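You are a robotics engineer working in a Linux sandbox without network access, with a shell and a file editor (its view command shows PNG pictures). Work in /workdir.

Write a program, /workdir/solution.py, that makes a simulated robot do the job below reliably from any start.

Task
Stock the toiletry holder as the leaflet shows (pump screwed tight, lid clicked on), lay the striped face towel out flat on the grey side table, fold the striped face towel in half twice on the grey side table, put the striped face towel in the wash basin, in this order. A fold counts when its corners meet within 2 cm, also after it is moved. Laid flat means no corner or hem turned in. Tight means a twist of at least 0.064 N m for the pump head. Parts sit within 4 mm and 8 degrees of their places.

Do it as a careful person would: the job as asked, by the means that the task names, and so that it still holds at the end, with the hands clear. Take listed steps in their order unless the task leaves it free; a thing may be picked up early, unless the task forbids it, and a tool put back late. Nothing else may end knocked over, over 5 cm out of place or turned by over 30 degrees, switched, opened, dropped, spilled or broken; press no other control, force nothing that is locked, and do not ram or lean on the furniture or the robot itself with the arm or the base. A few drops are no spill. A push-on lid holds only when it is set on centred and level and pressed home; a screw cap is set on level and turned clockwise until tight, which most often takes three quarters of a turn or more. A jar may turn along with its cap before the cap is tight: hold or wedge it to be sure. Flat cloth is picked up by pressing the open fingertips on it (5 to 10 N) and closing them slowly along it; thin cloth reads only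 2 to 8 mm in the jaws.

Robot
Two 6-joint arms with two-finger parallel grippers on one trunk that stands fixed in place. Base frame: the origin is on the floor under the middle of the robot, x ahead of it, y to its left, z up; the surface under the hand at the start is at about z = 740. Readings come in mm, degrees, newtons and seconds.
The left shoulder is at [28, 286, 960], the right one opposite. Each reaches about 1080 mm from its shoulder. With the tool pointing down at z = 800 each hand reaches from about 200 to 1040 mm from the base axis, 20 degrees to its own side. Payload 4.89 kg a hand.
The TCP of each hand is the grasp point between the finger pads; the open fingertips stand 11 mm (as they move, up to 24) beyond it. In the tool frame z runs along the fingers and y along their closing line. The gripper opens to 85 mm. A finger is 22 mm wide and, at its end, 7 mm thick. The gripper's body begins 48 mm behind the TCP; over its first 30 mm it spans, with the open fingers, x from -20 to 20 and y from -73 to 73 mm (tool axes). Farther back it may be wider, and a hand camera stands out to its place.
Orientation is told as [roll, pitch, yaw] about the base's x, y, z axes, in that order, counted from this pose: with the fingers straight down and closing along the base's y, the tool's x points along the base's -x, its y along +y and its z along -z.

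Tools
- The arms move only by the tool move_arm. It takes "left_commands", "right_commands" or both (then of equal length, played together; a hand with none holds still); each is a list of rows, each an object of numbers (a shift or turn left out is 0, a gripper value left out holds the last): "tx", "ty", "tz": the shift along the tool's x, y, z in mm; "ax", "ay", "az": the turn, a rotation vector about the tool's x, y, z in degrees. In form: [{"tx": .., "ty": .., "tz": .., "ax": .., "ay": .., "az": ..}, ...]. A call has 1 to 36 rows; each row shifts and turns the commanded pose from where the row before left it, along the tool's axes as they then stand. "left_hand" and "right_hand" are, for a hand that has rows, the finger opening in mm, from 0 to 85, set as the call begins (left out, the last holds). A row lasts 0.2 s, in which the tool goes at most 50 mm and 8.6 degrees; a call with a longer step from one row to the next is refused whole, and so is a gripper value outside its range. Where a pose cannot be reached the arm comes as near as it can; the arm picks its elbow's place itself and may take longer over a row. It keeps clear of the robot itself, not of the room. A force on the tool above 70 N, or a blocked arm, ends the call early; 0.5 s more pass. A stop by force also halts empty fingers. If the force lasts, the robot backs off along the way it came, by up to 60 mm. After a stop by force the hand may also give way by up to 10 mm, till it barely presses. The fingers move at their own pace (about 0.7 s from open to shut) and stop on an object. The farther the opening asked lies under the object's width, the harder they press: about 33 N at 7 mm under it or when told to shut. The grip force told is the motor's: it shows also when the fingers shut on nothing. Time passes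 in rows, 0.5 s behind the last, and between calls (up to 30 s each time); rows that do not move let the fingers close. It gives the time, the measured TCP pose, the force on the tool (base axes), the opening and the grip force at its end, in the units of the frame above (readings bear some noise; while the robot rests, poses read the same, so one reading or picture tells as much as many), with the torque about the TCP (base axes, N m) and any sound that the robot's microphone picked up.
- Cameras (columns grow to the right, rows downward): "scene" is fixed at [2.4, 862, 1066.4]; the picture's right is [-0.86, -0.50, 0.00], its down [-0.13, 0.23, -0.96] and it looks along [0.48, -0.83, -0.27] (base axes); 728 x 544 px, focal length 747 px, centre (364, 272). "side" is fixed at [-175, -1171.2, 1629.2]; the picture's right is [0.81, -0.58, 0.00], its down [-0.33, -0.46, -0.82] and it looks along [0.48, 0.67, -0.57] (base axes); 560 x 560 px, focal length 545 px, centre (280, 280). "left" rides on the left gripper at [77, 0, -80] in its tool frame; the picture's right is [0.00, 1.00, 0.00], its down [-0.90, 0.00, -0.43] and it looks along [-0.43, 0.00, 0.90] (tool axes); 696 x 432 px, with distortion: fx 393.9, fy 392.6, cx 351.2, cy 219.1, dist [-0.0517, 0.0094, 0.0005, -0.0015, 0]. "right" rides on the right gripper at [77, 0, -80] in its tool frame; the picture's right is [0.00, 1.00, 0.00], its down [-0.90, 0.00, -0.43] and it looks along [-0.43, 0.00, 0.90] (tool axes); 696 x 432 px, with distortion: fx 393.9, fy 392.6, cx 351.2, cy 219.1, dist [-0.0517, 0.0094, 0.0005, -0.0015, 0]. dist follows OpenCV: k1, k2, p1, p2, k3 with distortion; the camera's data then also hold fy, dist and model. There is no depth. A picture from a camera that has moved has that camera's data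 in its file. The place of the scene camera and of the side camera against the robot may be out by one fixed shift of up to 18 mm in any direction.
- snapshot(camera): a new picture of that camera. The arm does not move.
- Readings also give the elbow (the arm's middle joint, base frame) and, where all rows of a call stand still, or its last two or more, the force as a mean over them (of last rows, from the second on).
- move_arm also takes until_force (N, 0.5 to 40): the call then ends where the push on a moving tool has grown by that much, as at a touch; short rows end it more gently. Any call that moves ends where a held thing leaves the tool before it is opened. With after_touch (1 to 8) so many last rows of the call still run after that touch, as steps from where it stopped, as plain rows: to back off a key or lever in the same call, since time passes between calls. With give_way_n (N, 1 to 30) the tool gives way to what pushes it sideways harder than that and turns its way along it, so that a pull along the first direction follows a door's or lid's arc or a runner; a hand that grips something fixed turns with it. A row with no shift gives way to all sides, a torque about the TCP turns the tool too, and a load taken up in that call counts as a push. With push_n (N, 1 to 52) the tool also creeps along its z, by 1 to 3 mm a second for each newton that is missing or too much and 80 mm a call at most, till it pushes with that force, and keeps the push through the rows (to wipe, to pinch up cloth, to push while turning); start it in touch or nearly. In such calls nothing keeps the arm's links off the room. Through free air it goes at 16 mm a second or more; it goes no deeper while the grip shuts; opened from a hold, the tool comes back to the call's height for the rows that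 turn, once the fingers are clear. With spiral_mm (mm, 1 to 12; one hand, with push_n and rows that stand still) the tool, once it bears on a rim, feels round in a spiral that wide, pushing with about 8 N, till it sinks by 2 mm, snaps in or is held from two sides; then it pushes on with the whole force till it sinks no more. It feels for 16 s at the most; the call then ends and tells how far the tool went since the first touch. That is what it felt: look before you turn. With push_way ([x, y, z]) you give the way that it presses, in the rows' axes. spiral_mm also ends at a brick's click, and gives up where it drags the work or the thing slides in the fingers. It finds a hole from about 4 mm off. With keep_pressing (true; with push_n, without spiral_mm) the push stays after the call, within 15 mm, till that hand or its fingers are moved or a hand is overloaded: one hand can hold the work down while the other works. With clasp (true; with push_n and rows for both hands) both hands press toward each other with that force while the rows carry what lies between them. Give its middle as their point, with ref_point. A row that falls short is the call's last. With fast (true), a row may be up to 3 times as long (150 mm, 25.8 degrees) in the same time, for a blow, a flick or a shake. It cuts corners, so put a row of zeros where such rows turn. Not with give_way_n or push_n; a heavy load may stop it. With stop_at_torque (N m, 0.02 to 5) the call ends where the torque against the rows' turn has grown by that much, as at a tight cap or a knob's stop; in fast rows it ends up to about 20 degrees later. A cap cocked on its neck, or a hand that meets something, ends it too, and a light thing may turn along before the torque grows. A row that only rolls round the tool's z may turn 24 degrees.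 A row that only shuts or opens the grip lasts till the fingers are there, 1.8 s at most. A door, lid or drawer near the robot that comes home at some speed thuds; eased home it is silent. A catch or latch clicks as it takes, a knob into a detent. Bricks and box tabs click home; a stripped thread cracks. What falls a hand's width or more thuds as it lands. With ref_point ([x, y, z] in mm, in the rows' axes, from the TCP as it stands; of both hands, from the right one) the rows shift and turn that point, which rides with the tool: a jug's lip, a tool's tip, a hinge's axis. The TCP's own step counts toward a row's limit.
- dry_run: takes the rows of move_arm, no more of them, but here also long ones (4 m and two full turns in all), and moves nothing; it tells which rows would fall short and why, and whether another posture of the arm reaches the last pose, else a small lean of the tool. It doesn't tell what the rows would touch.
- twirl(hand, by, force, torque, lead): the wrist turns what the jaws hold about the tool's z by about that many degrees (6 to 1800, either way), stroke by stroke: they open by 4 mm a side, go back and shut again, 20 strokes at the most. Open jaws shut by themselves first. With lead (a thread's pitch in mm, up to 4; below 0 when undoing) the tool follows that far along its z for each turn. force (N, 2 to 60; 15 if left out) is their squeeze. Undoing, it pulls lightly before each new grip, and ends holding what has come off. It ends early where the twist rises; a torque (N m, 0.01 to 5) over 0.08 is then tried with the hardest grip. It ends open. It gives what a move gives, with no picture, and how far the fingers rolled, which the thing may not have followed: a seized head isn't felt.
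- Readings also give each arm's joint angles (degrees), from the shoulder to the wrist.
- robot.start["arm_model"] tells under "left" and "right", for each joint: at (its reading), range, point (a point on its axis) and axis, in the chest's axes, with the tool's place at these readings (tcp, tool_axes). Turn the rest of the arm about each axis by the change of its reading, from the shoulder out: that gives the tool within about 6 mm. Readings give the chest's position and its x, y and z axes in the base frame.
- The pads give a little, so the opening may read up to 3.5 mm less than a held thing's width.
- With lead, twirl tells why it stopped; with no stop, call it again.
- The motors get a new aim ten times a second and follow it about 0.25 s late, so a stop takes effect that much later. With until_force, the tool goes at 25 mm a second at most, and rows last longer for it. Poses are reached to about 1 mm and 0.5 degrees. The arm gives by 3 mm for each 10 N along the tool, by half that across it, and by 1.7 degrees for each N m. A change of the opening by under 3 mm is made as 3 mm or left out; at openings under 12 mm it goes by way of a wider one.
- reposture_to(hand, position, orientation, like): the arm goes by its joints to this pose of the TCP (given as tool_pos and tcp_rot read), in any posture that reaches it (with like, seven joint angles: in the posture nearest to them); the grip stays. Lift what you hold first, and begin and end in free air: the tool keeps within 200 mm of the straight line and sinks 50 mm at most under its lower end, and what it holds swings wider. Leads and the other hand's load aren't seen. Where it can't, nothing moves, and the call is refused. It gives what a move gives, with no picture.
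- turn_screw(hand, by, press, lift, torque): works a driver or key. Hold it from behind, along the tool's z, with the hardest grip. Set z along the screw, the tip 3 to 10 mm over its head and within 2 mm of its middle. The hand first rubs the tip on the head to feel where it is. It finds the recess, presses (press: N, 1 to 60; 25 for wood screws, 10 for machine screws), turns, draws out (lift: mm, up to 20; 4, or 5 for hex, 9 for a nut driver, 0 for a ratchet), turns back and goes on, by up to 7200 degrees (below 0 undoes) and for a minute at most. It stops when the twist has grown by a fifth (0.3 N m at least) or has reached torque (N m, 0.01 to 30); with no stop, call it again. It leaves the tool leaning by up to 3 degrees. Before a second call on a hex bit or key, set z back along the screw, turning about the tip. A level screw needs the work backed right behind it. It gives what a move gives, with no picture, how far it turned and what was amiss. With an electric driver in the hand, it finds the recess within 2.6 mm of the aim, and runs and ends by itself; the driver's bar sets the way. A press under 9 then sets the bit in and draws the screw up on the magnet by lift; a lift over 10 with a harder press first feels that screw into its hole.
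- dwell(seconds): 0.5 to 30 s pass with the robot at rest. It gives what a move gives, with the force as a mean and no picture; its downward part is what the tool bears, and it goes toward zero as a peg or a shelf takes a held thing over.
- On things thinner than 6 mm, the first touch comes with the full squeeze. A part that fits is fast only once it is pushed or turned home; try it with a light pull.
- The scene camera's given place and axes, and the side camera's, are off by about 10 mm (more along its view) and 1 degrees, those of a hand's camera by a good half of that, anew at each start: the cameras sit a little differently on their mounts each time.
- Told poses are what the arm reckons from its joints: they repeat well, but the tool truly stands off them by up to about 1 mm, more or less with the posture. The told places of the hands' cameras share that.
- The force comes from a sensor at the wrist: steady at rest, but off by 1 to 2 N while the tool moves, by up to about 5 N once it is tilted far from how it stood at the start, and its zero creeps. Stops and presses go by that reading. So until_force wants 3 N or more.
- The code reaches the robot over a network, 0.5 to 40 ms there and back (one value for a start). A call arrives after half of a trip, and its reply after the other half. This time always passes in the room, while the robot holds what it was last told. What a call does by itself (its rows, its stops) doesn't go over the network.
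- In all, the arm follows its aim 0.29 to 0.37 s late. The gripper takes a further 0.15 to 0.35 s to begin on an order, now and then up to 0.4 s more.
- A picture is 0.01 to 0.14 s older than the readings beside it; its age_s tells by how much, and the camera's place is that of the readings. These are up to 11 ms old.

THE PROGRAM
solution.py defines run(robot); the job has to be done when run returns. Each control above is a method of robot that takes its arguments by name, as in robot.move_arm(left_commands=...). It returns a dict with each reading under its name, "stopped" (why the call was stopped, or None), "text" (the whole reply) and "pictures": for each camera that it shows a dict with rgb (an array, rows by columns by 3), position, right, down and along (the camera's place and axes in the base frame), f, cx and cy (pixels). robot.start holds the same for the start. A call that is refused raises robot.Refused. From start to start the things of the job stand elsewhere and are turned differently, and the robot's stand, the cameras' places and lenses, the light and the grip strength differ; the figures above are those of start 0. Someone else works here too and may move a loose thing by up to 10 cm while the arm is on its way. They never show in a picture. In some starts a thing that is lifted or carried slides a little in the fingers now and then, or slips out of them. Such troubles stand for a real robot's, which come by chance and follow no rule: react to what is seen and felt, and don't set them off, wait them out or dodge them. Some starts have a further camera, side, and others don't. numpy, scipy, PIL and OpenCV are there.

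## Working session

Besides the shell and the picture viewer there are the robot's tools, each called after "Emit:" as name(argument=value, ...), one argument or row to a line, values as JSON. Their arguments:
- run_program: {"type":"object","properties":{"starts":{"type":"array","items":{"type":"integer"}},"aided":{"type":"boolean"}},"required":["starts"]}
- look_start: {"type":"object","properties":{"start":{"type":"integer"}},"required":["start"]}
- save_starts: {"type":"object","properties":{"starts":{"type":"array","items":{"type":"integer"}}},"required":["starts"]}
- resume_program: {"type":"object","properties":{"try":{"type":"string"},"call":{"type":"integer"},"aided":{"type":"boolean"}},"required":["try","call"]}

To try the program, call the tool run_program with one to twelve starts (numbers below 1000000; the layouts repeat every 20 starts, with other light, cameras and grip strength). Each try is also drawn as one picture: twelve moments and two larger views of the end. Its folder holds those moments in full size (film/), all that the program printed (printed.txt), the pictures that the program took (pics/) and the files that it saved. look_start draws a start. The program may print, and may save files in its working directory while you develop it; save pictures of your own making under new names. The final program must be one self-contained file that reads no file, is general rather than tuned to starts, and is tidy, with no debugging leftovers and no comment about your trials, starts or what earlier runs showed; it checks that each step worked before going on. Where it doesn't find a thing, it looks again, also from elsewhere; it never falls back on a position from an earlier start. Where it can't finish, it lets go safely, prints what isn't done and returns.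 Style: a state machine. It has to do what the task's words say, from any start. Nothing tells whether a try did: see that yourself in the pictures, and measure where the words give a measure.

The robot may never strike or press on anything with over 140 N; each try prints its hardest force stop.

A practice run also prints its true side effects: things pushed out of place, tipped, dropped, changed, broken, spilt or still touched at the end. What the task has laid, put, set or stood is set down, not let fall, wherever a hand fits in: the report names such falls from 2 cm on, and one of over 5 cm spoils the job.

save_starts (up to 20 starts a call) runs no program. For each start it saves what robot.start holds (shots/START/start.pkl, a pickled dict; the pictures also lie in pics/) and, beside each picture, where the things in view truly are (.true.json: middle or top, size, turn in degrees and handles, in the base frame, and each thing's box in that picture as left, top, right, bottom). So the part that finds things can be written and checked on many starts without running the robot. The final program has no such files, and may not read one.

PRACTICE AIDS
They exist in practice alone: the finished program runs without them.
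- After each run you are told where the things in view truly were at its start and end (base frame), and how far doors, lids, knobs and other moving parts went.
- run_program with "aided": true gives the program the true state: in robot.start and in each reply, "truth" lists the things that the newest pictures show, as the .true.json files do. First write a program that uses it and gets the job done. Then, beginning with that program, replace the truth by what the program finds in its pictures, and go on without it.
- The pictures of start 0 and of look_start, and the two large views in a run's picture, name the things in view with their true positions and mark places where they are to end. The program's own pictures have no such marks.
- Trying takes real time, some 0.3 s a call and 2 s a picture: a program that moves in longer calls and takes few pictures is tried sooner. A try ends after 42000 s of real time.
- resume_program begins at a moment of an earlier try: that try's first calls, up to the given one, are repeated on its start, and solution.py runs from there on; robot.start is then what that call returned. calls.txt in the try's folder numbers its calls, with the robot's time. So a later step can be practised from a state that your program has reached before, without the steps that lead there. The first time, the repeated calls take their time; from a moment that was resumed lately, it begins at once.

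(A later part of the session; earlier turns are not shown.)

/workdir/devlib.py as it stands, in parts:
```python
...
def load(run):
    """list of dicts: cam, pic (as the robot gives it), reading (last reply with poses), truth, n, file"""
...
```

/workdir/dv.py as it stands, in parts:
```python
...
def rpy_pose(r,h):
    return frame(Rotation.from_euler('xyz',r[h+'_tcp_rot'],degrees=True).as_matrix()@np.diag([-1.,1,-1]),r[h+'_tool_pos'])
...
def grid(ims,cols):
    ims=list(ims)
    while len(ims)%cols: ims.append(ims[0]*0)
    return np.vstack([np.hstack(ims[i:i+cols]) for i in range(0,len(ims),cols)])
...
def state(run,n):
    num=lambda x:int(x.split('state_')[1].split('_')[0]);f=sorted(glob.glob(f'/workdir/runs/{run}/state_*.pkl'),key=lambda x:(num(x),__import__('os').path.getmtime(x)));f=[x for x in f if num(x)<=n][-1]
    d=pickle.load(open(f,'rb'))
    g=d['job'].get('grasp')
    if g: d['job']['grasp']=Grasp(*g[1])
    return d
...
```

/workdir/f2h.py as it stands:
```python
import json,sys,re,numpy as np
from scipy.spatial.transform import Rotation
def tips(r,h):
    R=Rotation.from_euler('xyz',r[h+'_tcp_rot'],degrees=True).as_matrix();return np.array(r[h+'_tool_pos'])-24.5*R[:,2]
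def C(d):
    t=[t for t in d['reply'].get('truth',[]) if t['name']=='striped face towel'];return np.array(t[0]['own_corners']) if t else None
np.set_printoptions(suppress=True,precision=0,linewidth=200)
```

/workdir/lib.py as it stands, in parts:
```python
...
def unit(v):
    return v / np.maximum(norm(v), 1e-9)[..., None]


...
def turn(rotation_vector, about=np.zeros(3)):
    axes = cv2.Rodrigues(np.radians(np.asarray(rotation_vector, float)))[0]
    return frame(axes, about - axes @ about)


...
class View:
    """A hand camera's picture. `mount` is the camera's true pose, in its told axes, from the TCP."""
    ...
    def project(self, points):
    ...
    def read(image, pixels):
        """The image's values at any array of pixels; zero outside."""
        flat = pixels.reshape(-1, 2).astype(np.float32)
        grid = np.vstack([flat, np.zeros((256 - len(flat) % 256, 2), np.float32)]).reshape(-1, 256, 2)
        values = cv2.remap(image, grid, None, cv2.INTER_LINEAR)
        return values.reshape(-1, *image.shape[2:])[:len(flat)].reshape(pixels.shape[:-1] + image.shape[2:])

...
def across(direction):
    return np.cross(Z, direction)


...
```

```bash
cd /workdir; cat dv.py | head -80; cat t57.py; cat t51.py; for s in 92 93 94 95 96 97 99 100 102 103; do echo == $s; awk '/== fold_long/{p=1} p' runs/035_start$s/notes.txt | cut -c1-200 | grep -vE "^==|basin|pushed|clear|pressed"; done
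```

```text
from lib import *
import lib,devlib,json,time
np.set_printoptions(suppress=True,precision=2,linewidth=200)
def rpy_pose(r,h):
    return frame(Rotation.from_euler('xyz',r[h+'_tcp_rot'],degrees=True).as_matrix()@np.diag([-1.,1,-1]),r[h+'_tool_pos'])
def views_of(run,cam='left'):
    D=[d for d in devlib.load(run) if d['cam']==cam]
    T={}
    for d in D:
        for k,t in d['truth'].items(): T.setdefault(k,t)
    return [View(d['pic'],rpy_pose(d['reading'],cam),d['reading'][cam+'_grip_width']) for d in D],T
def draw(view,placed,scale=2,box=None,colour=(0,0,255)):
    im=cv2.resize(view.rgb[:,:,::-1],None,fx=scale,fy=scale,interpolation=cv2.INTER_CUBIC)
    B=Bodies(placed)
    for s,p in placed:
        pts=carry(p,s.outline(carry(inverse(p),view.eye))[0]);uv=view.project(pts)
        ok=(View.read(view.clear,uv)>0)&~B.hide(pts,view.eye)
        for u in (uv[ok]+.5)*scale-.5: cv2.circle(im,tuple(int(a) for a in (u*16).round()),12,colour,-1,cv2.LINE_AA,4)
    if box is not None:
        c=(view.project(np.array(box[0],float))*scale).astype(int);h=box[1]
        im=cv2.copyMakeBorder(im,3*h,3*h,3*h,3*h,0);c=np.clip(c,-h,None)+3*h;im=im[c[1]-h:c[1]+h,c[0]-h:c[0]+h]
        if im.shape[:2]!=(2*h,2*h): im=np.zeros((2*h,2*h,3),np.uint8)
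    return im
def grid(ims,cols):
    ims=list(ims)
    while len(ims)%cols: ims.append(ims[0]*0)
    return np.vstack([np.hstack(ims[i:i+cols]) for i in range(0,len(ims),cols)])
NAMES=dict(holder='toiletry holder',bottle='body wash bottle',pump='pump head',dish='soap dish',soap='guest soap',beaker='sipping beaker',lid='spout lid',stand='pump stand')
import pickle,glob
def state(run,n):
    num=lambda x:int(x.split('state_')[1].split('_')[0]);f=sorted(glob.glob(f'/workdir/runs/{run}/state_*.pkl'),key=lambda x:(num(x),__import__('os').path.getmtime(x)));f=[x for x in f if num(x)<=n][-1]
    d=pickle.load(open(f,'rb'))
    g=d['job'].get('grasp')
    if g: d['job']['grasp']=Grasp(*g[1])
    return d
def view_at(run,n,cam='left'):
    """first snapshot at or after call n"""
    D=[d for d in devlib.load(run) if d['cam']==cam and d['n']>=n][0];s=state(run,D['n'])
    v=View(D['pic'],rpy_pose(D['reading'],cam),D['reading'][cam+'_grip_width'],s['mounts'][cam]);v.truth=D['truth'];v.n=D['n']
    return v,s
from t50 import *
def job_at(run,n):
    d=state(run,n)
    class R: start=d['start']
    job=Job(R);vars(job.scene).update(d['scene']);job.hands.readings.update(d['readings']);job.part=d['job']['part']
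    return job
if __name__=='__main__':
  for n,pos,tilt in ((78,(457,360,779),159),(126,(447,356,775),180),(253,(390,154,781),180)):
    for yaw in (0,45,90,135,180,225,270,315):
        job=job_at('034_start81',n);job.part='pump'
        job.scene.poses['pump']=shift(pos)@turn(yaw*Z)@turn(tilt*Y)@turn(yaw*2*Z*(tilt<180));t=time.time()
        try: job.plan()
        except Setback as e: print('!!',e)
        print('   ',n,yaw,round(time.time()-t,1),'s')
from dv import *
import sys
run=sys.argv[1]
N=open(f'runs/{run}/notes.txt').read().split('\n')
n0=[int(l.split()[3]) for l in N if l.startswith('== '+sys.argv[2])][-1]
D=[d for d in devlib.load(run) if d['n']>=n0]
print([(d['n'],d['cam']) for d in D])
ims=[]
for d in D:
    if len(sys.argv)>3 and str(d['n']) not in sys.argv[3:]: continue
    im=np.ascontiguousarray(d['pic']['rgb'][:,:,::-1]);cv2.putText(im,f"{d['n']} {d['cam']}",(5,20),0,.6,(255,255,0),2);ims.append(im)
cv2.imwrite('v/m.png',grid(ims,2) if len(ims)<=6 else cv2.resize(grid(ims,3),None,fx=.7,fy=.7,interpolation=cv2.INTER_AREA))
== 92
  hover left [-0.   0.5] 1.0
  hover right [-1.6  1.6] 2.0
  pinched [(4.0, [0.1, 0.2, 4.8]), (4.3, [-0.7, 0.3, 5.0])]
  mate left [342.82 162.15] 43 [19.91 -1.02]
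  mate right [ 336.15 -252.28] 45 [14.24 -0.74]
  let go [(4.0, [395.8, 152.4, 780.8], [0.4, 0.2, 0.7]), (4.0, [385.9, -227.5, 781.1], [0.8, 0.1, -0.2])]
  towel True 57112.5 [[360.3, 162.4], [349.9, -247.4], [490.1, -256.4], [496.2, 162.9]] 74.1 [145. 419.]
  hover right [5.3 0.3] 5.0
  pinched [(7.9, [2.0, 0.4, 5.3])]
  mate right [360.35 162.44] 44 [ -0.49 -16.28]
  let go [(6.3, [424.5, 114.3, 790.7], [0.3, 0.5, -0.4])]
  towel True 26651.5 [[357.7, 147.3], [346.2, -45.4], [498.7, -36.8], [494.5, 144.7]] 137.1 [151. 196.]
  hover right [-2.7 -5.9] 3.0
  pinched [(8.9, [2.3, 0.1, 6.6])]
  bared 0.0 0.0
  let go 7.9 [ 439.9 -421.4  783.1] [1.9 0.9 5.4]
  final True [154. 198.] 27524.0 [118.62  88.31]
== 93
  hover left [-1.2 -0.2] 2.0
  hover right [-0.6  0.4] 1.0
  pinched [(4.0, [0.1, -0.8, 4.6]), (4.4, [-1.0, -0.7, 4.7])]
  mate left [356.87 149.62] 43 [18.19 -0.79]
  mate right [ 345.05 -264.88] 44 [17.57 -0.77]
  let go [(4.0, [408.3, 141.6, 781.0], [0.3, 0.2, 0.2]), (4.4, [396.9, -240.5, 780.5], [0.1, 0.7, -0.1])]
  towel True 57508.0 [[370.4, 152.9], [360.3, -262.7], [502.4, -268.9], [506.9, 152.4]] 71.7 [142. 421.]
  hover right [6.3 0.7] 6.0
  pinched [(7.6, [1.2, 0.2, 4.3])]
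  mate right [370.4  152.85] 47 [ -0.66 -22.81]
  let go [(6.7, [433.5, 98.2, 790.6], [-0.3, 0.0, 0.8])]
  towel True 27458.0 [[366.7, 135.5], [357.9, -62.7], [508.3, -52.6], [506.3, 136.1]] 139.2 [148. 198.]
  hover right [ 2.9 -2.5] 4.0
  pinched [(10.5, [2.7, -0.5, 6.2])]
  bared 0.0 0.0
  let go 9.2 [ 595.5 -305.5  784. ] [-1.9  0.   3.9]
  final True [151. 196.] 27788.0 [124.73  89.87]
== 94
  hover left [-0.4 -0.2] 2.0
  hover right [-2.3  0.4] 2.0
  pinched [(4.4, [0.0, -0.6, 4.6]), (4.4, [0.2, 0.4, 4.8])]
  mate left [457.28 152.44] 44 [17.59 -0.48]
  mate right [ 451.5  -262.29] 47 [18.27 -0.5 ]
  let go [(4.4, [508.1, 144.1, 781.3], [0.5, 0.7, 0.3]), (4.4, [504.0, -237.5, 780.1], [0.9, 0.6, -0.2])]
  towel True 57161.0 [[471.5, 153.8], [467.7, -258.8], [607.6, -264.2], [608.2, 155.4]] 72.4 [143. 419.]
  hover right [5.3 0. ] 4.0
  pinched [(8.0, [0.8, 0.5, 4.3])]
  mate right [471.5  153.83] 46 [ -0.24 -17.18]
  let go [(6.8, [537.0, 105.9, 790.6], [1.5, 0.4, -0.4])]
  towel True 26550.0 [[470.8, 136.1], [462.0, -57.0], [611.6, -45.4], [610.0, 140.4]] 139.6 [148. 195.]
  hover right [-2.4 -2.9] 1.0
  pinched [(11.2, [1.1, 0.2, 6.5])]
  bared 0.0 0.0
  let go 10.4 [ 487.4 -379.5  784.2] [2.3 1.7 3.6]
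  final True [151. 210.] 28458.5 [135.83  80.86]
== 95
  hover left [-0.2 -1.3] 2.0
  hover right [-2. -1.] 2.0
  pinched [(4.3, [-0.5, -0.4, 5.1]), (4.1, [1.3, 0.5, 5.0])]
  mate left [355.88 106.98] 42 [19.05 -0.75]
  mate right [ 344.43 -305.36] 45 [17.24 -0.68]
  let go [(4.3, [408.7, 99.6, 780.4], [-0.1, 0.1, 1.5]), (3.5, [396.0, -282.3, 780.8], [0.5, 0.1, 0.2])]
  towel True 57171.0 [[371.2, 113.5], [365.5, -302.8], [502.6, -309.8], [507.8, 110.1]] 76.1 [142. 421.]
  hover right [0.6 0.4] 1.0
  pinched [(8.4, [0.4, 0.4, 4.2])]
  mate right [371.19 113.5 ] 45 [ -0.32 -17.46]
  let go [(7.2, [436.8, 64.7, 791.8], [0.9, 0.0, 0.6])]
  towel True 26925.0 [[369.6, 98.2], [358.6, -94.5], [505.5, -91.7], [509.9, 94.2]] 138.7 [146. 199.]
  hover right [ 0.1 -3.1] 2.0
  pinched [(9.9, [1.2, 0.2, 6.2])]
  bared 0.0 0.0
  let go 9.3 [ 441.1 -485.8  784.8] [1.5 0.7 4. ]
  final True [149. 199.] 27078.0 [122.35  77.68]
== 96
  hover left [0.7 0.8] 1.0
  hover right [-0.7 -0.4] 3.0
  pinched [(4.4, [-0.0, 0.7, 4.6]), (4.4, [0.1, 0.4, 5.2])]
  mate left [291.84 220.38] 44 [19.06 -0.64]
  mate right [ 286.97 -197.56] 43 [18.6  -0.62]
  let go [(4.4, [344.3, 211.0, 781.5], [0.8, 0.3, 0.5]), (4.4, [340.7, -171.2, 780.4], [-0.6, -0.1, 0.7])]
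  towel True 57684.5 [[307.9, 220.6], [304.1, -194.1], [444.3, -197.1], [443.2, 224.3]] 72.4 [146. 420.]
  hover right [1.4 1.2] 2.0
  pinched [(8.4, [0.5, 0.7, 4.4])]
  mate right [307.88 220.62] 43 [ -0.24 -17.59]
  let go [(7.2, [373.2, 172.4, 791.0], [-0.6, -0.6, 0.4])]
  towel True 26865.0 [[307.7, 204.1], [296.6, 11.0], [450.8, 17.8], [446.2, 206.4]] 137.8 [152. 193.]
  hover right [-3.8 -4.7] 3.0
  pinched [(11.2, [1.1, 0.4, 7.0])]
  bared 0.0 0.0
  let go 10.0 [ 502.4 -394.4  785.1] [0.6 0.6 3. ]
  final True [155. 203.] 28108.0 [128.56  83.83]
== 97
  hover left [-1.1  1.3] 2.0
  hover right [-2.4  1.9] 3.0
  pinched [(4.3, [-0.0, 0.2, 4.7]), (4.3, [-0.7, -0.1, 4.7])]
  mate left [400.73 148.34] 44 [15.71 -1.2 ]
  mate right [ 374.25 -267.62] 47 [16.82 -1.29]
  let go [(4.3, [449.8, 137.6, 780.3], [0.6, -0.2, 0.7]), (4.3, [427.1, -244.9, 780.9], [0.8, 0.2, -0.2])]
  towel True 57480.0 [[412.0, 149.0], [388.7, -262.4], [529.3, -276.9], [549.5, 144.1]] 74.3 [143. 421.]
  hover right [ 5.7 -0.6] 5.0
  pinched [(7.7, [0.4, 0.2, 3.8])]
  mate right [411.97 149.  ] 43 [ -0.97 -15.78]
  let go [(6.7, [474.5, 99.9, 790.6], [0.7, -0.8, -0.4])]
  towel True 27460.5 [[408.4, 132.3], [392.2, -60.5], [545.0, -54.7], [549.8, 126.8]] 139.2 [151. 198.]
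  hover right [ 2.4 -0.1] 2.0
  pinched [(10.1, [1.3, 1.0, 6.4])]
  bared 0.0 0.0
  let go 9.6 [ 515.2 -433.6  784. ] [1.7 0.8 3.5]
  final True [152. 193.] 27277.5 [111.93  78.78]
== 99
  hover left [-1.  0.] 2.0
  hover right [ 0.7 -1. ] 1.0
  pinched [(4.4, [-0.8, -0.4, 4.8]), (4.4, [-0.2, -0.0, 4.4])]
  mate left [403.69 187.13] 43 [18.86 -0.8 ]
  mate right [ 400.5  -227.38] 45 [15.06 -0.65]
  let go [(4.4, [456.0, 179.1, 780.8], [0.9, -0.1, 0.0]), (4.4, [449.8, -203.8, 781.0], [0.9, 0.0, 1.0])]
  towel True 57381.5 [[418.6, 187.8], [414.7, -224.4], [554.4, -230.6], [554.1, 189.4]] 73.5 [145. 420.]
  hover right [ 4.3 -0.3] 3.0
  pinched [(6.9, [0.7, -0.5, 3.8])]
  mate right [418.62 187.84] 42 [ -0.27 -18.79]
  let go [(6.4, [483.7, 138.8, 791.2], [-0.3, 0.1, 0.9])]
  towel True 26711.0 [[416.7, 169.1], [405.6, -22.1], [561.0, -12.4], [554.7, 170.2]] 138.7 [153. 192.]
  hover right [-1.6 -1.9] 3.0
  pinched [(9.7, [2.5, 0.5, 6.4])]
  bared 0.0 0.0
  let go 9.2 [ 610.  -255.8  784.5] [-0.9 -0.5  3. ]
  final True [152. 194.] 27083.0 [122.15  78.58]
== 100
  hover left [-0.6 -0.9] 3.0
  hover right [-0.3 -0.5] 2.0
  pinched [(4.9, [-0.0, -0.5, 4.6]), (4.3, [-1.1, -0.2, 5.2])]
  mate left [356.27  45.49] 43 [17.29 -1.3 ]
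  mate right [ 341.41 -373.18] 44 [16.67 -1.24]
  let go [(4.9, [406.2, 33.9, 780.3], [-0.1, 0.3, -0.3]), (4.3, [393.6, -349.0, 780.5], [-0.3, -0.1, 0.2])]
  towel True 57369.5 [[369.3, 48.2], [357.6, -372.3], [496.4, -377.4], [502.5, 41.3]] 77.1 [141. 424.]
  hover right [3.1 0.2] 3.0
  pinched [(8.4, [0.6, 0.0, 4.2])]
  mate right [369.34  48.15] 47 [ -0.69 -21.25]
  let go [(7.2, [433.6, -5.1, 791.0], [0.7, -1.5, -0.8])]
  towel True 26834.5 [[367.9, 26.7], [354.2, -165.0], [501.1, -167.5], [505.8, 22.4]] 136.4 [147. 193.]
  hover right [ 1.6 -0.7] 2.0
  pinched [(11.3, [1.5, 0.3, 6.8])]
  bared 0.0 0.0
  let go 9.6 [ 528.8 -387.7  785.2] [-1.5 -0.6  2.1]
  final True [146. 198.] 27161.5 [125.23  83.15]
== 102
  hover left [-1.   1.1] 2.0
  hover right [ 0.2 -0.4] 1.0
  pinched [(4.4, [-0.8, -0.5, 4.7]), (4.4, [0.2, 0.5, 4.4])]
  mate left [329.96 157.64] 44 [20.66 -0.49]
  mate right [ 325.55 -258.31] 44 [19.31 -0.46]
  let go [(4.4, [384.5, 148.9, 780.7], [0.9, -0.8, -0.3]), (4.4, [378.9, -231.6, 780.8], [0.8, 1.3, 0.0])]
  towel True 56818.5 [[348.5, 160.5], [344.1, -256.5], [482.5, -258.4], [482.5, 160.8]] 72.1 [142. 419.]
  hover right [3.5 1.1] 3.0
  pinched [(7.2, [1.0, 1.4, 3.7])]
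  mate right [348.5 160.5] 47 [ -0.33 -21.53]
  let go [(6.8, [413.2, 107.6, 791.6], [1.0, 1.1, -1.2])]
  towel True 26406.0 [[344.5, 139.1], [338.9, -52.1], [487.0, -42.8], [482.8, 144.1]] 139.8 [146. 193.]
  hover right [ 1.7 -1.5] 2.0
  pinched [(11.6, [2.0, -0.2, 5.5])]
  bared 0.0 0.0
  let go 10.8 [ 408.2 -451.   783.7] [1.4 1.5 3.6]
  final True [152. 203.] 27448.5 [127.23  79.24]
== 103
  hover left [-1.2  0.4] 2.0
  hover right [-1.6 -0.3] 3.0
  pinched [(4.4, [-0.2, -0.5, 4.6]), (5.6, [-0.6, -0.4, 5.1])]
  mate left [399.59  57.96] 43 [15.95 -0.7 ]
  mate right [ 397.03 -357.81] 45 [14.43 -0.63]
  let go [(4.4, [448.8, 52.0, 780.3], [0.8, -0.7, -0.7]), (5.6, [446.4, -335.6, 781.0], [0.5, 0.8, 1.2])]
  towel True 57224.5 [[412.2, 61.3], [412.2, -356.1], [552.8, -361.5], [548.5, 60.8]] 76.4 [141. 425.]
  hover right [5.3 1.4] 5.0
  pinched [(6.8, [0.9, -0.5, 4.6])]
  mate right [412.21  61.31] 45 [ -0.08 -17.15]
  let go [(6.0, [478.4, 14.6, 791.6], [0.2, 0.1, 2.8])]
  towel True 26357.0 [[409.9, 44.1], [402.9, -145.6], [551.8, -137.9], [547.5, 45.4]] 140.6 [147. 193.]
  hover right [-0.7 -1.7] 1.0
  pinched [(10.4, [2.2, 0.4, 5.8])]
  bared 0.0 0.0
  let go 8.8 [ 430.  -480.6  783.5] [1.5 2.1 5.2]
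  final True [150. 195.] 26503.5 [109.8   85.07]
```

```bash
cd /workdir; export OMP_NUM_THREADS=1 OPENBLAS_NUM_THREADS=1; cat devlib.py | head -40; cat > t59.py <<'E'
from dv import *
import sys
END={92: [[413.0, -436.0, 751.0], [409.0, -434.0, 756.0], [413.0, -438.0, 761.0], [426.0, -431.0, 747.0]],
93: [[611.0, -290.0, 757.0], [608.0, -281.0, 757.0], [604.0, -277.0, 766.0], [611.0, -299.0, 751.0]],
94: [[461.0, -401.0, 755.0], [461.0, -396.0, 761.0], [466.0, -398.0, 766.0], [460.0, -401.0, 749.0]],
95: [[416.0, -507.0, 754.0], [414.0, -493.0, 759.0], [418.0, -505.0, 762.0], [424.0, -509.0, 747.0]],
96: [[479.0, -409.0, 755.0], [479.0, -406.0, 760.0], [480.0, -408.0, 766.0], [480.0, -408.0, 749.0]],
97: [[495.0, -449.0, 753.0], [491.0, -450.0, 758.0], [496.0, -455.0, 764.0], [501.0, -445.0, 747.0]],
98: [[535.0, -334.0, 747.0], [530.0, -334.0, 755.0], [520.0, -330.0, 761.0], [516.0, -339.0, 747.0]],
99: [[632.0, -240.0, 753.0], [631.0, -236.0, 758.0], [629.0, -232.0, 763.0], [629.0, -240.0, 747.0]],
100: [[550.0, -370.0, 754.0], [544.0, -364.0, 759.0], [542.0, -363.0, 765.0], [541.0, -371.0, 748.0]],
101: [[583.0, -381.0, 752.0], [582.0, -371.0, 751.0], [578.0, -364.0, 759.0], [581.0, -377.0, 747.0]],
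102: [[387.0, -472.0, 753.0], [383.0, -470.0, 758.0], [385.0, -471.0, 766.0], [385.0, -472.0, 747.0]],
103: [[407.0, -496.0, 754.0], [404.0, -495.0, 759.0], [406.0, -497.0, 766.0], [409.0, -500.0, 748.0]]}
def crop(v,p,h=70,s=3):
    c=v.project(np.array(p,float));M=np.array([[s,0,h*s-c[0]*s],[0,s,h*s-c[1]*s]])
    return cv2.warpAffine(np.ascontiguousarray(v.rgb[:,:,::-1]),M,(2*h*s,2*h*s),flags=cv2.INTER_CUBIC),(lambda q:(v.project(np.array(q,float))-c+h)*s)
def views(run,state_name):
    N=open(f'runs/{run}/notes.txt').read().split('\n')
    n0=[int(l.split()[3]) for l in N if l.startswith('== '+state_name)][-1]
    s=state(run,n0)
    return [View(d['pic'],rpy_pose(d['reading'],d['cam']),d['reading'][d['cam']+'_grip_width'],s['mounts'][d['cam']]) for d in devlib.load(run) if d['n']>=n0],N
if __name__=='__main__':
  ims=[]
  for st in map(int,sys.argv[1:]):
    V,N=views(f'035_start{st}','stow')
    l=[l for l in N if l.startswith('  towel')][-1];nl=eval(l[l.index('[['):l.index(']]')+2])[0]
    for k,h,s in((0,45,3),(2,67,2)):
        im,_=crop(V[k],(nl[0]+15,nl[1]-15,752),h,s);ims.append(cv2.resize(im,(270,270)))
    im,f=crop(V[-1],np.mean(END[st],0),45,3)
    for k,q in enumerate(f(END[st])): cv2.circle(im,tuple(q.round().astype(int)),3,[(0,0,255),(0,255,0),(255,0,0),(0,0,0)][k],-1)
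    cv2.putText(im,str(st),(5,20),0,.7,(255,255,0),2);ims.append(im)
  cv2.imwrite('v/m.png',grid(ims,6))
E
python t59.py 92 94 93 96 95 102 97 103 100 99
```

```text
import json,glob,cv2,numpy as np
from scipy.spatial.transform import Rotation
np.set_printoptions(suppress=True,precision=2,linewidth=200)
def load(run):
    """list of dicts: cam, pic (as the robot gives it), reading (last reply with poses), truth, n, file"""
    files=sorted(f for f in glob.glob(f'/workdir/runs/{run}/pics/*.png') if '/000_' not in f);files.sort(key=lambda f:int(f.split('/')[-1].split('_')[0]))
    L=[json.loads(l) for l in open(f'/workdir/runs/{run}/log.jsonl')]
    snaps=[d for d in L if d['name']=='snapshot']
    files=files[len(files)-len(snaps):] if len(files)>=len(snaps) else files
    out=[];last=None;k=0
    for d in L:
        r=d['reply']
        if 'left_tool_pos' in r: last=r
        if d['name']=='snapshot':
            c=d['args']['camera']; p={a:(np.array(b) if isinstance(b,list) else b) for a,b in r['cams'][c].items()}
            if k>=len(files): break
            p['rgb']=cv2.imread(files[k])[:,:,::-1].copy()
            out.append(dict(cam=c,pic=p,reading=last,truth={t['name']:t for t in r.get('truth',[])},n=d['n'],file=files[k])); k+=1
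    return out
```

View /workdir/v/m.png

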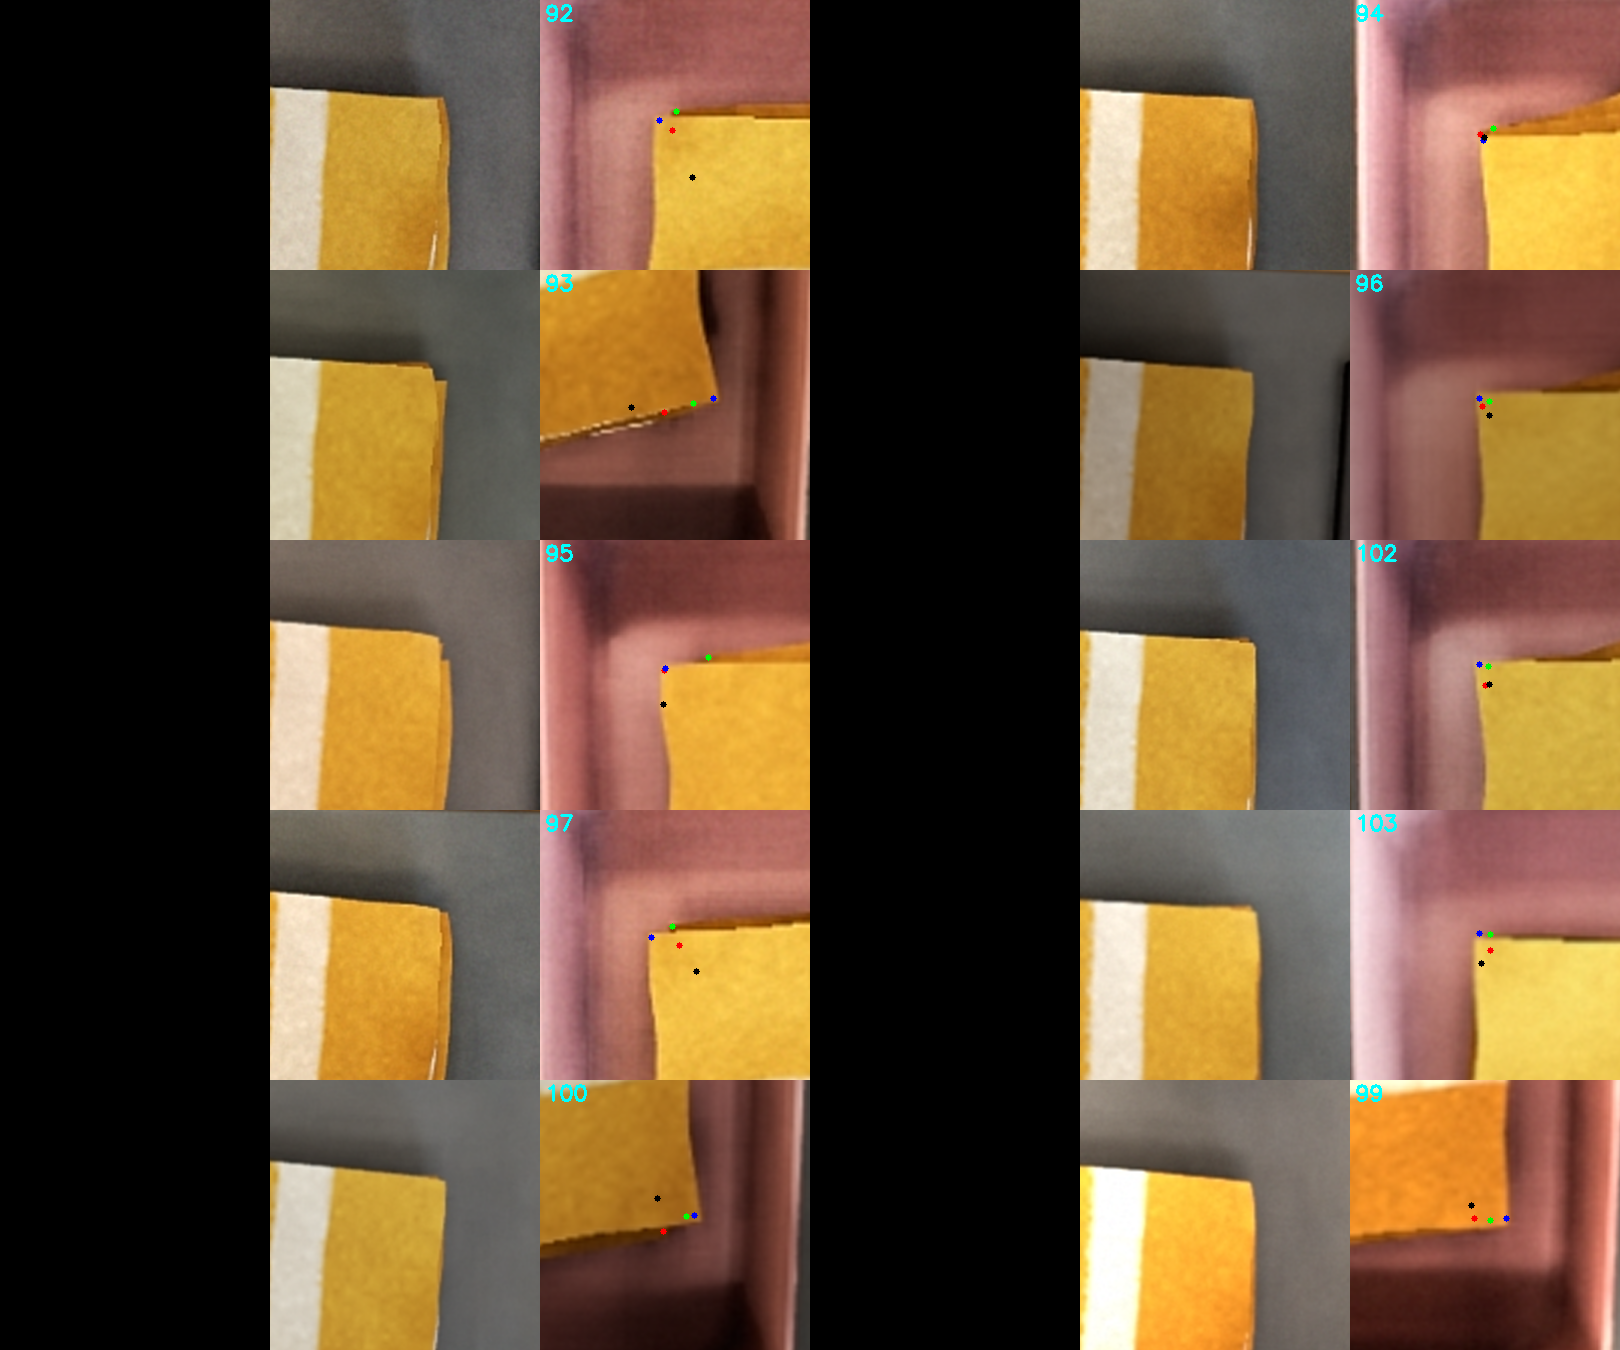

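```bash
cd /workdir; ls runs | sed 's/_start.*//' | uniq -c | tail -14 | tr '\n' ' '; echo; cat sc.py; for r in runs/030_* runs/031_* runs/032_*; do echo $r; grep -E ">> (fold_short|pinched|hanging|down|stow)" $r/notes.txt | tail -5 | cut -c1-170; done
```

```text
      1 021      12 022      12 023       1 024       1 025      12 026      12 027       1 028       1 029      12 030       1 031       1 032      12 034      12 035 
import json,sys,re,numpy as np
from f2h import *
# stow trace: corners relative to the right fingertips, per call
for st in sys.argv[2:]:
    run=f'runs/{sys.argv[1]}_start{st}';N=open(run+'/notes.txt').read();L={d['n']:d for d in map(json.loads,open(run+'/log.jsonl'))}
    S=[(m[1],int(m[2])) for m in re.finditer(r'== (\w+) \w+ (\d+)',N)]+[('end',max(L))]
    for (name,a),(_,b) in zip(S,S[1:]):
        if name!='stow': continue
        print('--',st);last=None
        for n in range(a+1,b+1):
            d=L[n]
            if d['name']!='move_arm': continue
            try:c=C(d)
            except Exception: continue
            if last is not None and np.abs(c-last).max()<1.5: continue
            last=c;r=d['reply'];t=tips(r,'right');m=c.mean(0)
            print(n,'tip',(t-[0,0,740]).round().astype(int),'w',r['right_grip_width'],'mid-tip',(m-t).round().astype(int),'|',' '.join(str((c[i]-m).round().astype(int)) for i in (2,1,0,3)))
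runs/030_start61
  >> fold_short w 30.1 mid [311  51 751] -tip [-69  28 -88] | [-4  1  1] [ 5  6 -2] [ 0 -5 -8] [ 0 -1  8] spread 12 16
  >> pinched    w 9.3 mid [322  47 768] -tip [-5  5 18] | [-2 -3 -2] [ 4  5 -4] [ -2  -7 -12] [-2  5 20] spread 13 34
  >> hanging    w 8.4 mid [ 407   -5 1060] -tip [-1  3 20] | [-2 -3 -2] [ 3  6 -5] [ -4  -5 -12] [ 2  3 20] spread 13 34
  >> down       w 8.4 mid [ 567 -394  781] -tip [ 4  0 19] | [-2  2 -3] [ 5 -8 -5] [ -2   4 -12] [-1  1 20] spread 14 32
  >> stow       w 40.3 mid [ 584 -374  754] -tip [  22   20 -123] | [6 1 2] [ 2 -7 -2] [-10   3  -8] [2 3 8] spread 17 20
runs/030_start62
  >> fold_short w 29.6 mid [351 148 752] -tip [-63  37 -86] | [-1  2 -3] [4 5 2] [ 1 -3  9] [-4 -3 -8] spread 11 18
  >> pinched    w 10.4 mid [362 134 766] -tip [ 2 10 18] | [ 2  1 -8] [4 5 0] [-6 -5 20] [  0  -2 -11] spread 13 32
  >> hanging    w 10.0 mid [ 425   56 1058] -tip [ 4  7 18] | [ 1  2 -9] [4 5 1] [-3 -8 19] [ -3   0 -11] spread 15 31
  >> down       w 10.0 mid [ 402 -446  778] -tip [-6  5 18] | [-2  0 -8] [-4  4  1] [ 4  0 19] [  0  -4 -11] spread 9 31
  >> stow       w 40.0 mid [ 377 -463  762] -tip [ -30  -13 -116] | [ 2 -7 -6] [-8  7  3] [ 3 -1 13] [  4   0 -11] spread 17 24
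runs/030_start63
  >> fold_short w 30.1 mid [419  29 754] -tip [-65  33 -85] | [ 2  5 -3] [ 1 -4  3] [-1 -7  8] [-2  5 -8] spread 12 20
  >> pinched    w 11.2 mid [424  16 773] -tip [-5  5 24] | [1 4 2] [-3 -2  4] [-5 -6  8] [  8   6 -15] spread 18 29
  >> hanging    w 10.5 mid [ 486  -64 1064] -tip [-1  1 25] | [0 3 2] [-2 -3  4] [-4 -8  8] [  6   7 -14] spread 17 28
  >> down       w 10.1 mid [ 428 -481  786] -tip [-1 -1 25] | [-2  0  2] [ 2 -2  4] [ 6 -1  7] [ -6   4 -14] spread 12 24
  >> stow       w 40.2 mid [ 411 -494  759] -tip [ -18  -16 -120] | [-2  2 -3] [1 2 3] [ 2 -2  8] [-1 -2 -8] spread 5 16
runs/030_start65
  >> fold_short w 30.0 mid [425 180 752] -tip [-65  34 -86] | [ 2  4 -4] [ 0 -1  2] [ 1 -5  8] [-3  1 -8] spread 9 18
  >> pinched    w 11.7 mid [435 166 765] -tip [-3  7 17] | [ 5  4 -7] [ 1  2 -1] [-9 -6 18] [  2   0 -10] spread 17 31
  >> hanging    w 10.9 mid [ 498   89 1059] -tip [ 0  3 19] | [ 4  5 -8] [ 1  2 -2] [-6 -9 19] [  1   2 -10] spread 17 32
  >> down       w 10.5 mid [ 435 -371  779] -tip [-3  0 19] | [-4  4 -7] [-2  2 -2] [ 8 -6 20] [ -1   0 -10] spread 16 32
  >> stow       w 40.6 mid [ 412 -392  757] -tip [ -27  -21 -121] | [ 1 -2 -4] [1 4 3] [4 2 9] [-7 -4 -8] spread 13 21
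runs/030_start67
  >> fold_short w 29.9 mid [422 100 753] -tip [-62  40 -85] | [-2  1 -4] [6 5 3] [ 0 -6  9] [-4 -1 -9] spread 13 19
  >> pinched    w 9.6 mid [430  84 776] -tip [ 1 10 27] | [-1  2 -2] [ 3  6 10] [-5 -6 10] [  4   0 -18] spread 14 30
  >> hanging    w 9.3 mid [ 492    3 1068] -tip [ 5  5 28] | [-1  2 -1] [ 4  3 11] [-4 -8  9] [  1   3 -19] spread 14 30
  >> down       w 8.4 mid [ 642 -364  786] -tip [ 6 -4 27] | [ 3 -1  0] [ 4 -5 10] [-10   8   9] [  3  -2 -18] spread 19 32
  >> stow       w 40.3 mid [ 663 -350  758] -tip [  28   10 -120] | [ 0  0 -3] [10 -3  3] [-3  9 10] [ -8  -5 -10] spread 18 25
runs/030_start68
  >> fold_short w 29.5 mid [427 105 752] -tip [-67  31 -87] | [ 2  0 -3] [1 7 2] [2 2 8] [ -4 -10  -8] spread 18 21
  >> pinched    w 8.5 mid [437  94 767] -tip [-8  1 19] | [ 1  1 -5] [4 5 0] [ 0  2 16] [ -5  -7 -12] spread 15 30
  >> hanging    w 8.0 mid [ 504   20 1060] -tip [-5 -2 20] | [ 0  2 -4] [4 5 0] [ 2 -1 16] [ -7  -5 -12] spread 15 30
  >> down       w 8.0 mid [ 452 -455  781] -tip [ 2 -7 20] | [ 0 -1 -5] [-4  5  0] [ 0  5 17] [  4  -8 -11] spread 16 31
  >> stow       w 40.0 mid [ 434 -470  755] -tip [ -17  -23 -123] | [ 3  0 -2] [-9  4  2] [-5  0  8] [11 -4 -8] spread 22 24
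runs/030_start69
  >> fold_short w 29.6 mid [409 191 752] -tip [-64  34 -86] | [ 1  2 -3] [1 2 3] [ 0 -3  9] [-1  0 -8] spread 5 17
  >> pinched    w 10.4 mid [420 178 770] -tip [-4  6 22] | [ 3  2 -2] [1 2 2] [-5 -4 16] [  2   0 -14] spread 11 31
  >> hanging    w 9.6 mid [ 483   99 1064] -tip [-1  2 24] | [ 2  3 -3] [1 2 2] [-3 -8 15] [  0   2 -15] spread 12 32
  >> down       w 9.6 mid [ 656 -265  782] -tip [ 2  1 23] | [ 4 -5 -2] [ 2 -1  2] [-10   7  16] [  4  -2 -14] spread 18 34
  >> stow       w 40.4 mid [ 676 -246  755] -tip [  23   19 -124] | [ 1 -3 -2] [ 4 -1  3] [-1  7  7] [-3 -2 -8] spread 10 18
runs/030_start72
  >> fold_short w 29.6 mid [358 152 752] -tip [-65  36 -87] | [ 2  1 -3] [0 6 2] [ 0 -2  8] [-2 -5 -8] spread 11 16
  >> pinched    w 9.9 mid [367 140 766] -tip [-6  4 18] | [ 2  2 -3] [2 4 1] [-5 -3 18] [  0  -3 -15] spread 10 33
  >> hanging    w 8.7 mid [ 429   63 1060] -tip [-3  0 19] | [ 2  3 -4] [2 3 1] [-3 -6 17] [ -2   0 -15] spread 10 33
  >> down       w 8.7 mid [ 605 -306  779] -tip [ 1  3 19] | [ 4 -4 -4] [ 4 -4  1] [-8  6 18] [  1   2 -14] spread 16 34
  >> stow       w 40.0 mid [ 622 -290  754] -tip [  18   19 -124] | [-2 -5 -1] [8 1 1] [2 6 8] [-8 -3 -7] spread 17 20
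runs/030_start73
  >> fold_short w 29.9 mid [364 161 750] -tip [-64  33 -87] | [ 1 -3 -8] [-2 -5  8] [-2  3  2] [ 4  6 -2] spread 13 17
  >> pinched    w 9.9 mid [375 150 763] -tip [-3  6 14] | [  2  -2 -13] [-12  -5  23] [ 2  1 -3] [ 7  5 -7] spread 21 39
  >> hanging    w 9.1 mid [ 440   76 1056] -tip [-1  3 16] | [  1   0 -14] [-8 -8 23] [ 1  2 -2] [ 6  6 -7] spread 21 39
  >> down       w 9.1 mid [ 426 -419  777] -tip [-3 -1 16] | [  0   0 -14] [ 5 -6 24] [ 0  0 -2] [-5  7 -7] spread 16 39
  >> stow       w 40.0 mid [ 411 -437  754] -tip [ -17  -22 -125] | [ 6  5 -6] [ 0 -5  8] [-3 -3  0] [-4  3 -2] spread 12 19
runs/030_start74
  >> pinched    w 11.2 mid [473 148 772] -tip [-3  7 23] | [2 4 0] [-2  2 10] [-4 -6 12] [  5   0 -22] spread 12 37
  >> hanging    w 10.4 mid [ 540   72 1064] -tip [ 1  3 24] | [2 4 0] [ 0  0 10] [-2 -8 12] [  2   4 -22] spread 14 37
  >> down       w 10.4 mid [ 432 -378  783] -tip [-4  2 25] | [-4  2  1] [-1  0 11] [ 6 -2 12] [ -2  -1 -23] spread 11 36
  >> stow       w 40.5 mid [ 410 -397  757] -tip [ -25  -16 -118] | [ 1  0 -3] [-4  7  3] [ 3  0 10] [  0  -6 -10] spread 14 21
  >> down (504,10,3) (495,115,2) (473,101,3) (620,-82,16) spread 235 0.25
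runs/030_start76
  >> fold_short w 30.0 mid [314 206 752] -tip [-64  36 -86] | [-1 -1 -2] [4 2 3] [ 2 -1  8] [-4 -1 -8] spread 9 17
  >> pinched    w 10.3 mid [324 192 768] -tip [ 2 10 19] | [  2   0 -10] [2 4 2] [-6 -3 20] [  0  -1 -12] spread 11 33
  >> hanging    w 10.1 mid [ 386  114 1060] -tip [ 6  7 20] | [ 1  2 -9] [3 4 3] [-2 -7 20] [ -1   1 -13] spread 12 34
  >> down       w 9.6 mid [ 495 -387  781] -tip [-8  6 20] | [  0  -1 -10] [-5  4  3] [ 4  0 19] [  1  -3 -13] spread 10 32
  >> stow       w 40.3 mid [ 475 -407  756] -tip [ -28  -13 -123] | [ 3 -3 -3] [-4  6  3] [-4  1  9] [ 5 -3 -8] spread 13 20
runs/030_start77
  >> fold_short w 29.7 mid [418 154 751] -tip [-64  36 -87] | [ 1  2 -3] [3 8 3] [ 0 -3  9] [-4 -6 -8] spread 16 19
  >> pinched    w 8.8 mid [430 144 766] -tip [-8  2 17] | [ 1  2 -2] [4 5 0] [ 0  0 16] [ -5  -6 -14] spread 14 30
  >> hanging    w 8.4 mid [ 493   67 1058] -tip [-5 -1 18] | [ 0  2 -2] [4 5 0] [ 2 -2 16] [ -7  -4 -14] spread 14 30
  >> down       w 8.4 mid [ 680 -316  779] -tip [-2  5 18] | [ 2 -2 -3] [ 4 -4  0] [-4  2 15] [ -2   4 -13] spread 11 28
  >> stow       w 40.5 mid [ 696 -298  756] -tip [  17   24 -123] | [ 3 -1 -3] [ 9 -4  4] [-6  4  7] [-6  0 -9] spread 17 20
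runs/031_start67
runs/032_start67
```

```bash
cd /workdir; export OMP_NUM_THREADS=1 OPENBLAS_NUM_THREADS=1; ls runs/034_start82 runs/034_start82/film | tr '\n' ' '; grep -l "own corners" -r runs/034_start82 *.txt *.md *.py 2>/dev/null | head; cat > t60.py <<'E'
from t59 import *
rows=[]
for st,c in END.items():
    c=np.array(c);N=open(f'runs/035_start{st}/notes.txt').read().split('\n')
    l=[l for l in N if l.startswith('  let go') and '(' not in l][-1].replace('[',' ').replace(']',' ').split()
    out=unit(turn((34 if c[0,0]>float(l[3]) else 214)*Z)[:3,0])
    # packet axes: u = out along the long side, v = out along the short side
    u=turn(-34*Z)[:3,:3]@out;v=across(u)
    o=np.argsort(c[:,2]);d=c-c.mean(0)
    rows.append([[d[k]@u,d[k]@v] for k in (3,0,1,2)])
    print(st,l[2],np.round(rows[-1],0).tolist(),c[[3,0,1,2],2],o,'mid-tcp',(c.mean(0)[:2]-np.array(l[3:5],float))@out[:2])
print(np.mean(rows,0).round(1).tolist(),np.std(rows,0).round(1).tolist())
E
python t60.py
```

```text
runs/034_start82: calls.txt film film.png log.jsonl notes.txt pics printed.txt solution.py state_000_map_table.pkl state_018_take.pkl state_024_bring.pkl state_027_seat.pkl state_030_survey.pkl state_039_take.pkl state_045_put_aside.pkl state_051_survey.pkl state_060_take.pkl state_066_bring.pkl state_069_seat.pkl state_073_recover.pkl state_075_survey.pkl state_084_screw.pkl state_112_survey.pkl state_121_screw.pkl state_132_survey.pkl state_141_take.pkl state_147_bring.pkl state_150_seat.pkl state_153_survey.pkl state_162_take.pkl state_168_put_aside.pkl state_174_survey.pkl state_183_take.pkl state_187_recover.pkl state_189_survey.pkl state_198_take.pkl state_204_bring.pkl state_207_seat.pkl state_210_survey.pkl state_219_take.pkl state_225_bring.pkl state_226_recover.pkl state_228_survey.pkl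 state_237_take.pkl state_243_bring.pkl state_246_seat.pkl state_249_survey.pkl state_258_take.pkl state_264_bring.pkl state_267_seat.pkl state_270_survey.pkl state_279_press.pkl state_286_survey.pkl state_295_map_towel.pkl state_306_make_room.pkl state_316_make_room.pkl state_322_spread.pkl state_332_lay.pkl state_341_spread.pkl state_346_fold_long.pkl state_359_fold_short.pkl state_375_return_basin.pkl state_386_return_basin.pkl state_392_stow.pkl state_408_finish.pkl  runs/034_start82/film: 00_0s.png 01_32s.png 02_65s.png 03_87s.png 04_115s.png 05_146s.png 06_201s.png 07_251s.png 08_312s.png 09_389s.png 10_512s.png 11_624s.png NOTES.md
92 7.9 [[-11.0, -4.0], [2.0, 1.0], [6.0, -1.0], [2.0, 3.0]] [747. 751. 756. 761.] [3 0 1 2] mid-tcp 27.901001424816243
93 9.2 [[2.0, -12.0], [2.0, -3.0], [-1.0, 6.0], [-4.0, 10.0]] [751. 757. 757. 766.] [3 0 1 2] mid-tcp 21.262355383292046
94 10.4 [[2.0, 2.0], [1.0, 2.0], [1.0, -3.0], [-4.0, -1.0]] [749. 755. 761. 766.] [3 0 1 2] mid-tcp 31.961815960577603
95 9.3 [[-6.0, 5.0], [2.0, 4.0], [4.0, -10.0], [-0.0, 2.0]] [747. 754. 759. 762.] [3 0 1 2] mid-tcp 29.048482317453697
96 10.0 [[-1.0, 0.0], [0.0, 1.0], [1.0, -2.0], [-1.0, 0.0]] [749. 755. 760. 766.] [3 0 1 2] mid-tcp 26.45018567284492
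97 9.6 [[-5.0, -5.0], [1.0, -1.0], [5.0, 0.0], [-0.0, 5.0]] [747. 753. 758. 764.] [3 0 1 2] mid-tcp 25.155746177248147
98 11.2 [[-9.0, -5.0], [10.0, 0.0], [5.0, 0.0], [-5.0, 4.0]] [747. 747. 755. 761.] [0 3 1 2] mid-tcp 33.43538133716101
99 9.2 [[-1.0, -3.0], [2.0, -3.0], [1.0, 1.0], [-1.0, 5.0]] [747. 753. 758. 763.] [3 0 1 2] mid-tcp 27.300837429489643
100 9.6 [[-3.0, -4.0], [6.0, -3.0], [-0.0, 3.0], [-2.0, 4.0]] [748. 754. 759. 765.] [3 0 1 2] mid-tcp 24.383923597819884
101 9.6 [[0.0, -4.0], [2.0, -8.0], [1.0, 2.0], [-3.0, 9.0]] [747. 752. 751. 759.] [3 1 0 2] mid-tcp 26.601031384143376
102 10.8 [[-0.0, 1.0], [-2.0, 1.0], [2.0, -1.0], [0.0, -0.0]] [747. 753. 758. 766.] [3 0 1 2] mid-tcp 30.55732797855958
103 8.8 [[-3.0, 3.0], [-0.0, -1.0], [3.0, -2.0], [0.0, 0.0]] [748. 754. 759. 766.] [3 0 1 2] mid-tcp 28.653146571963717
[[-2.9, -2.1], [2.1, -0.8], [2.2, -0.6], [-1.5, 3.4]] [[4.0, 4.5], [2.9, 2.9], [2.1, 3.8], [2.2, 3.4]]
```

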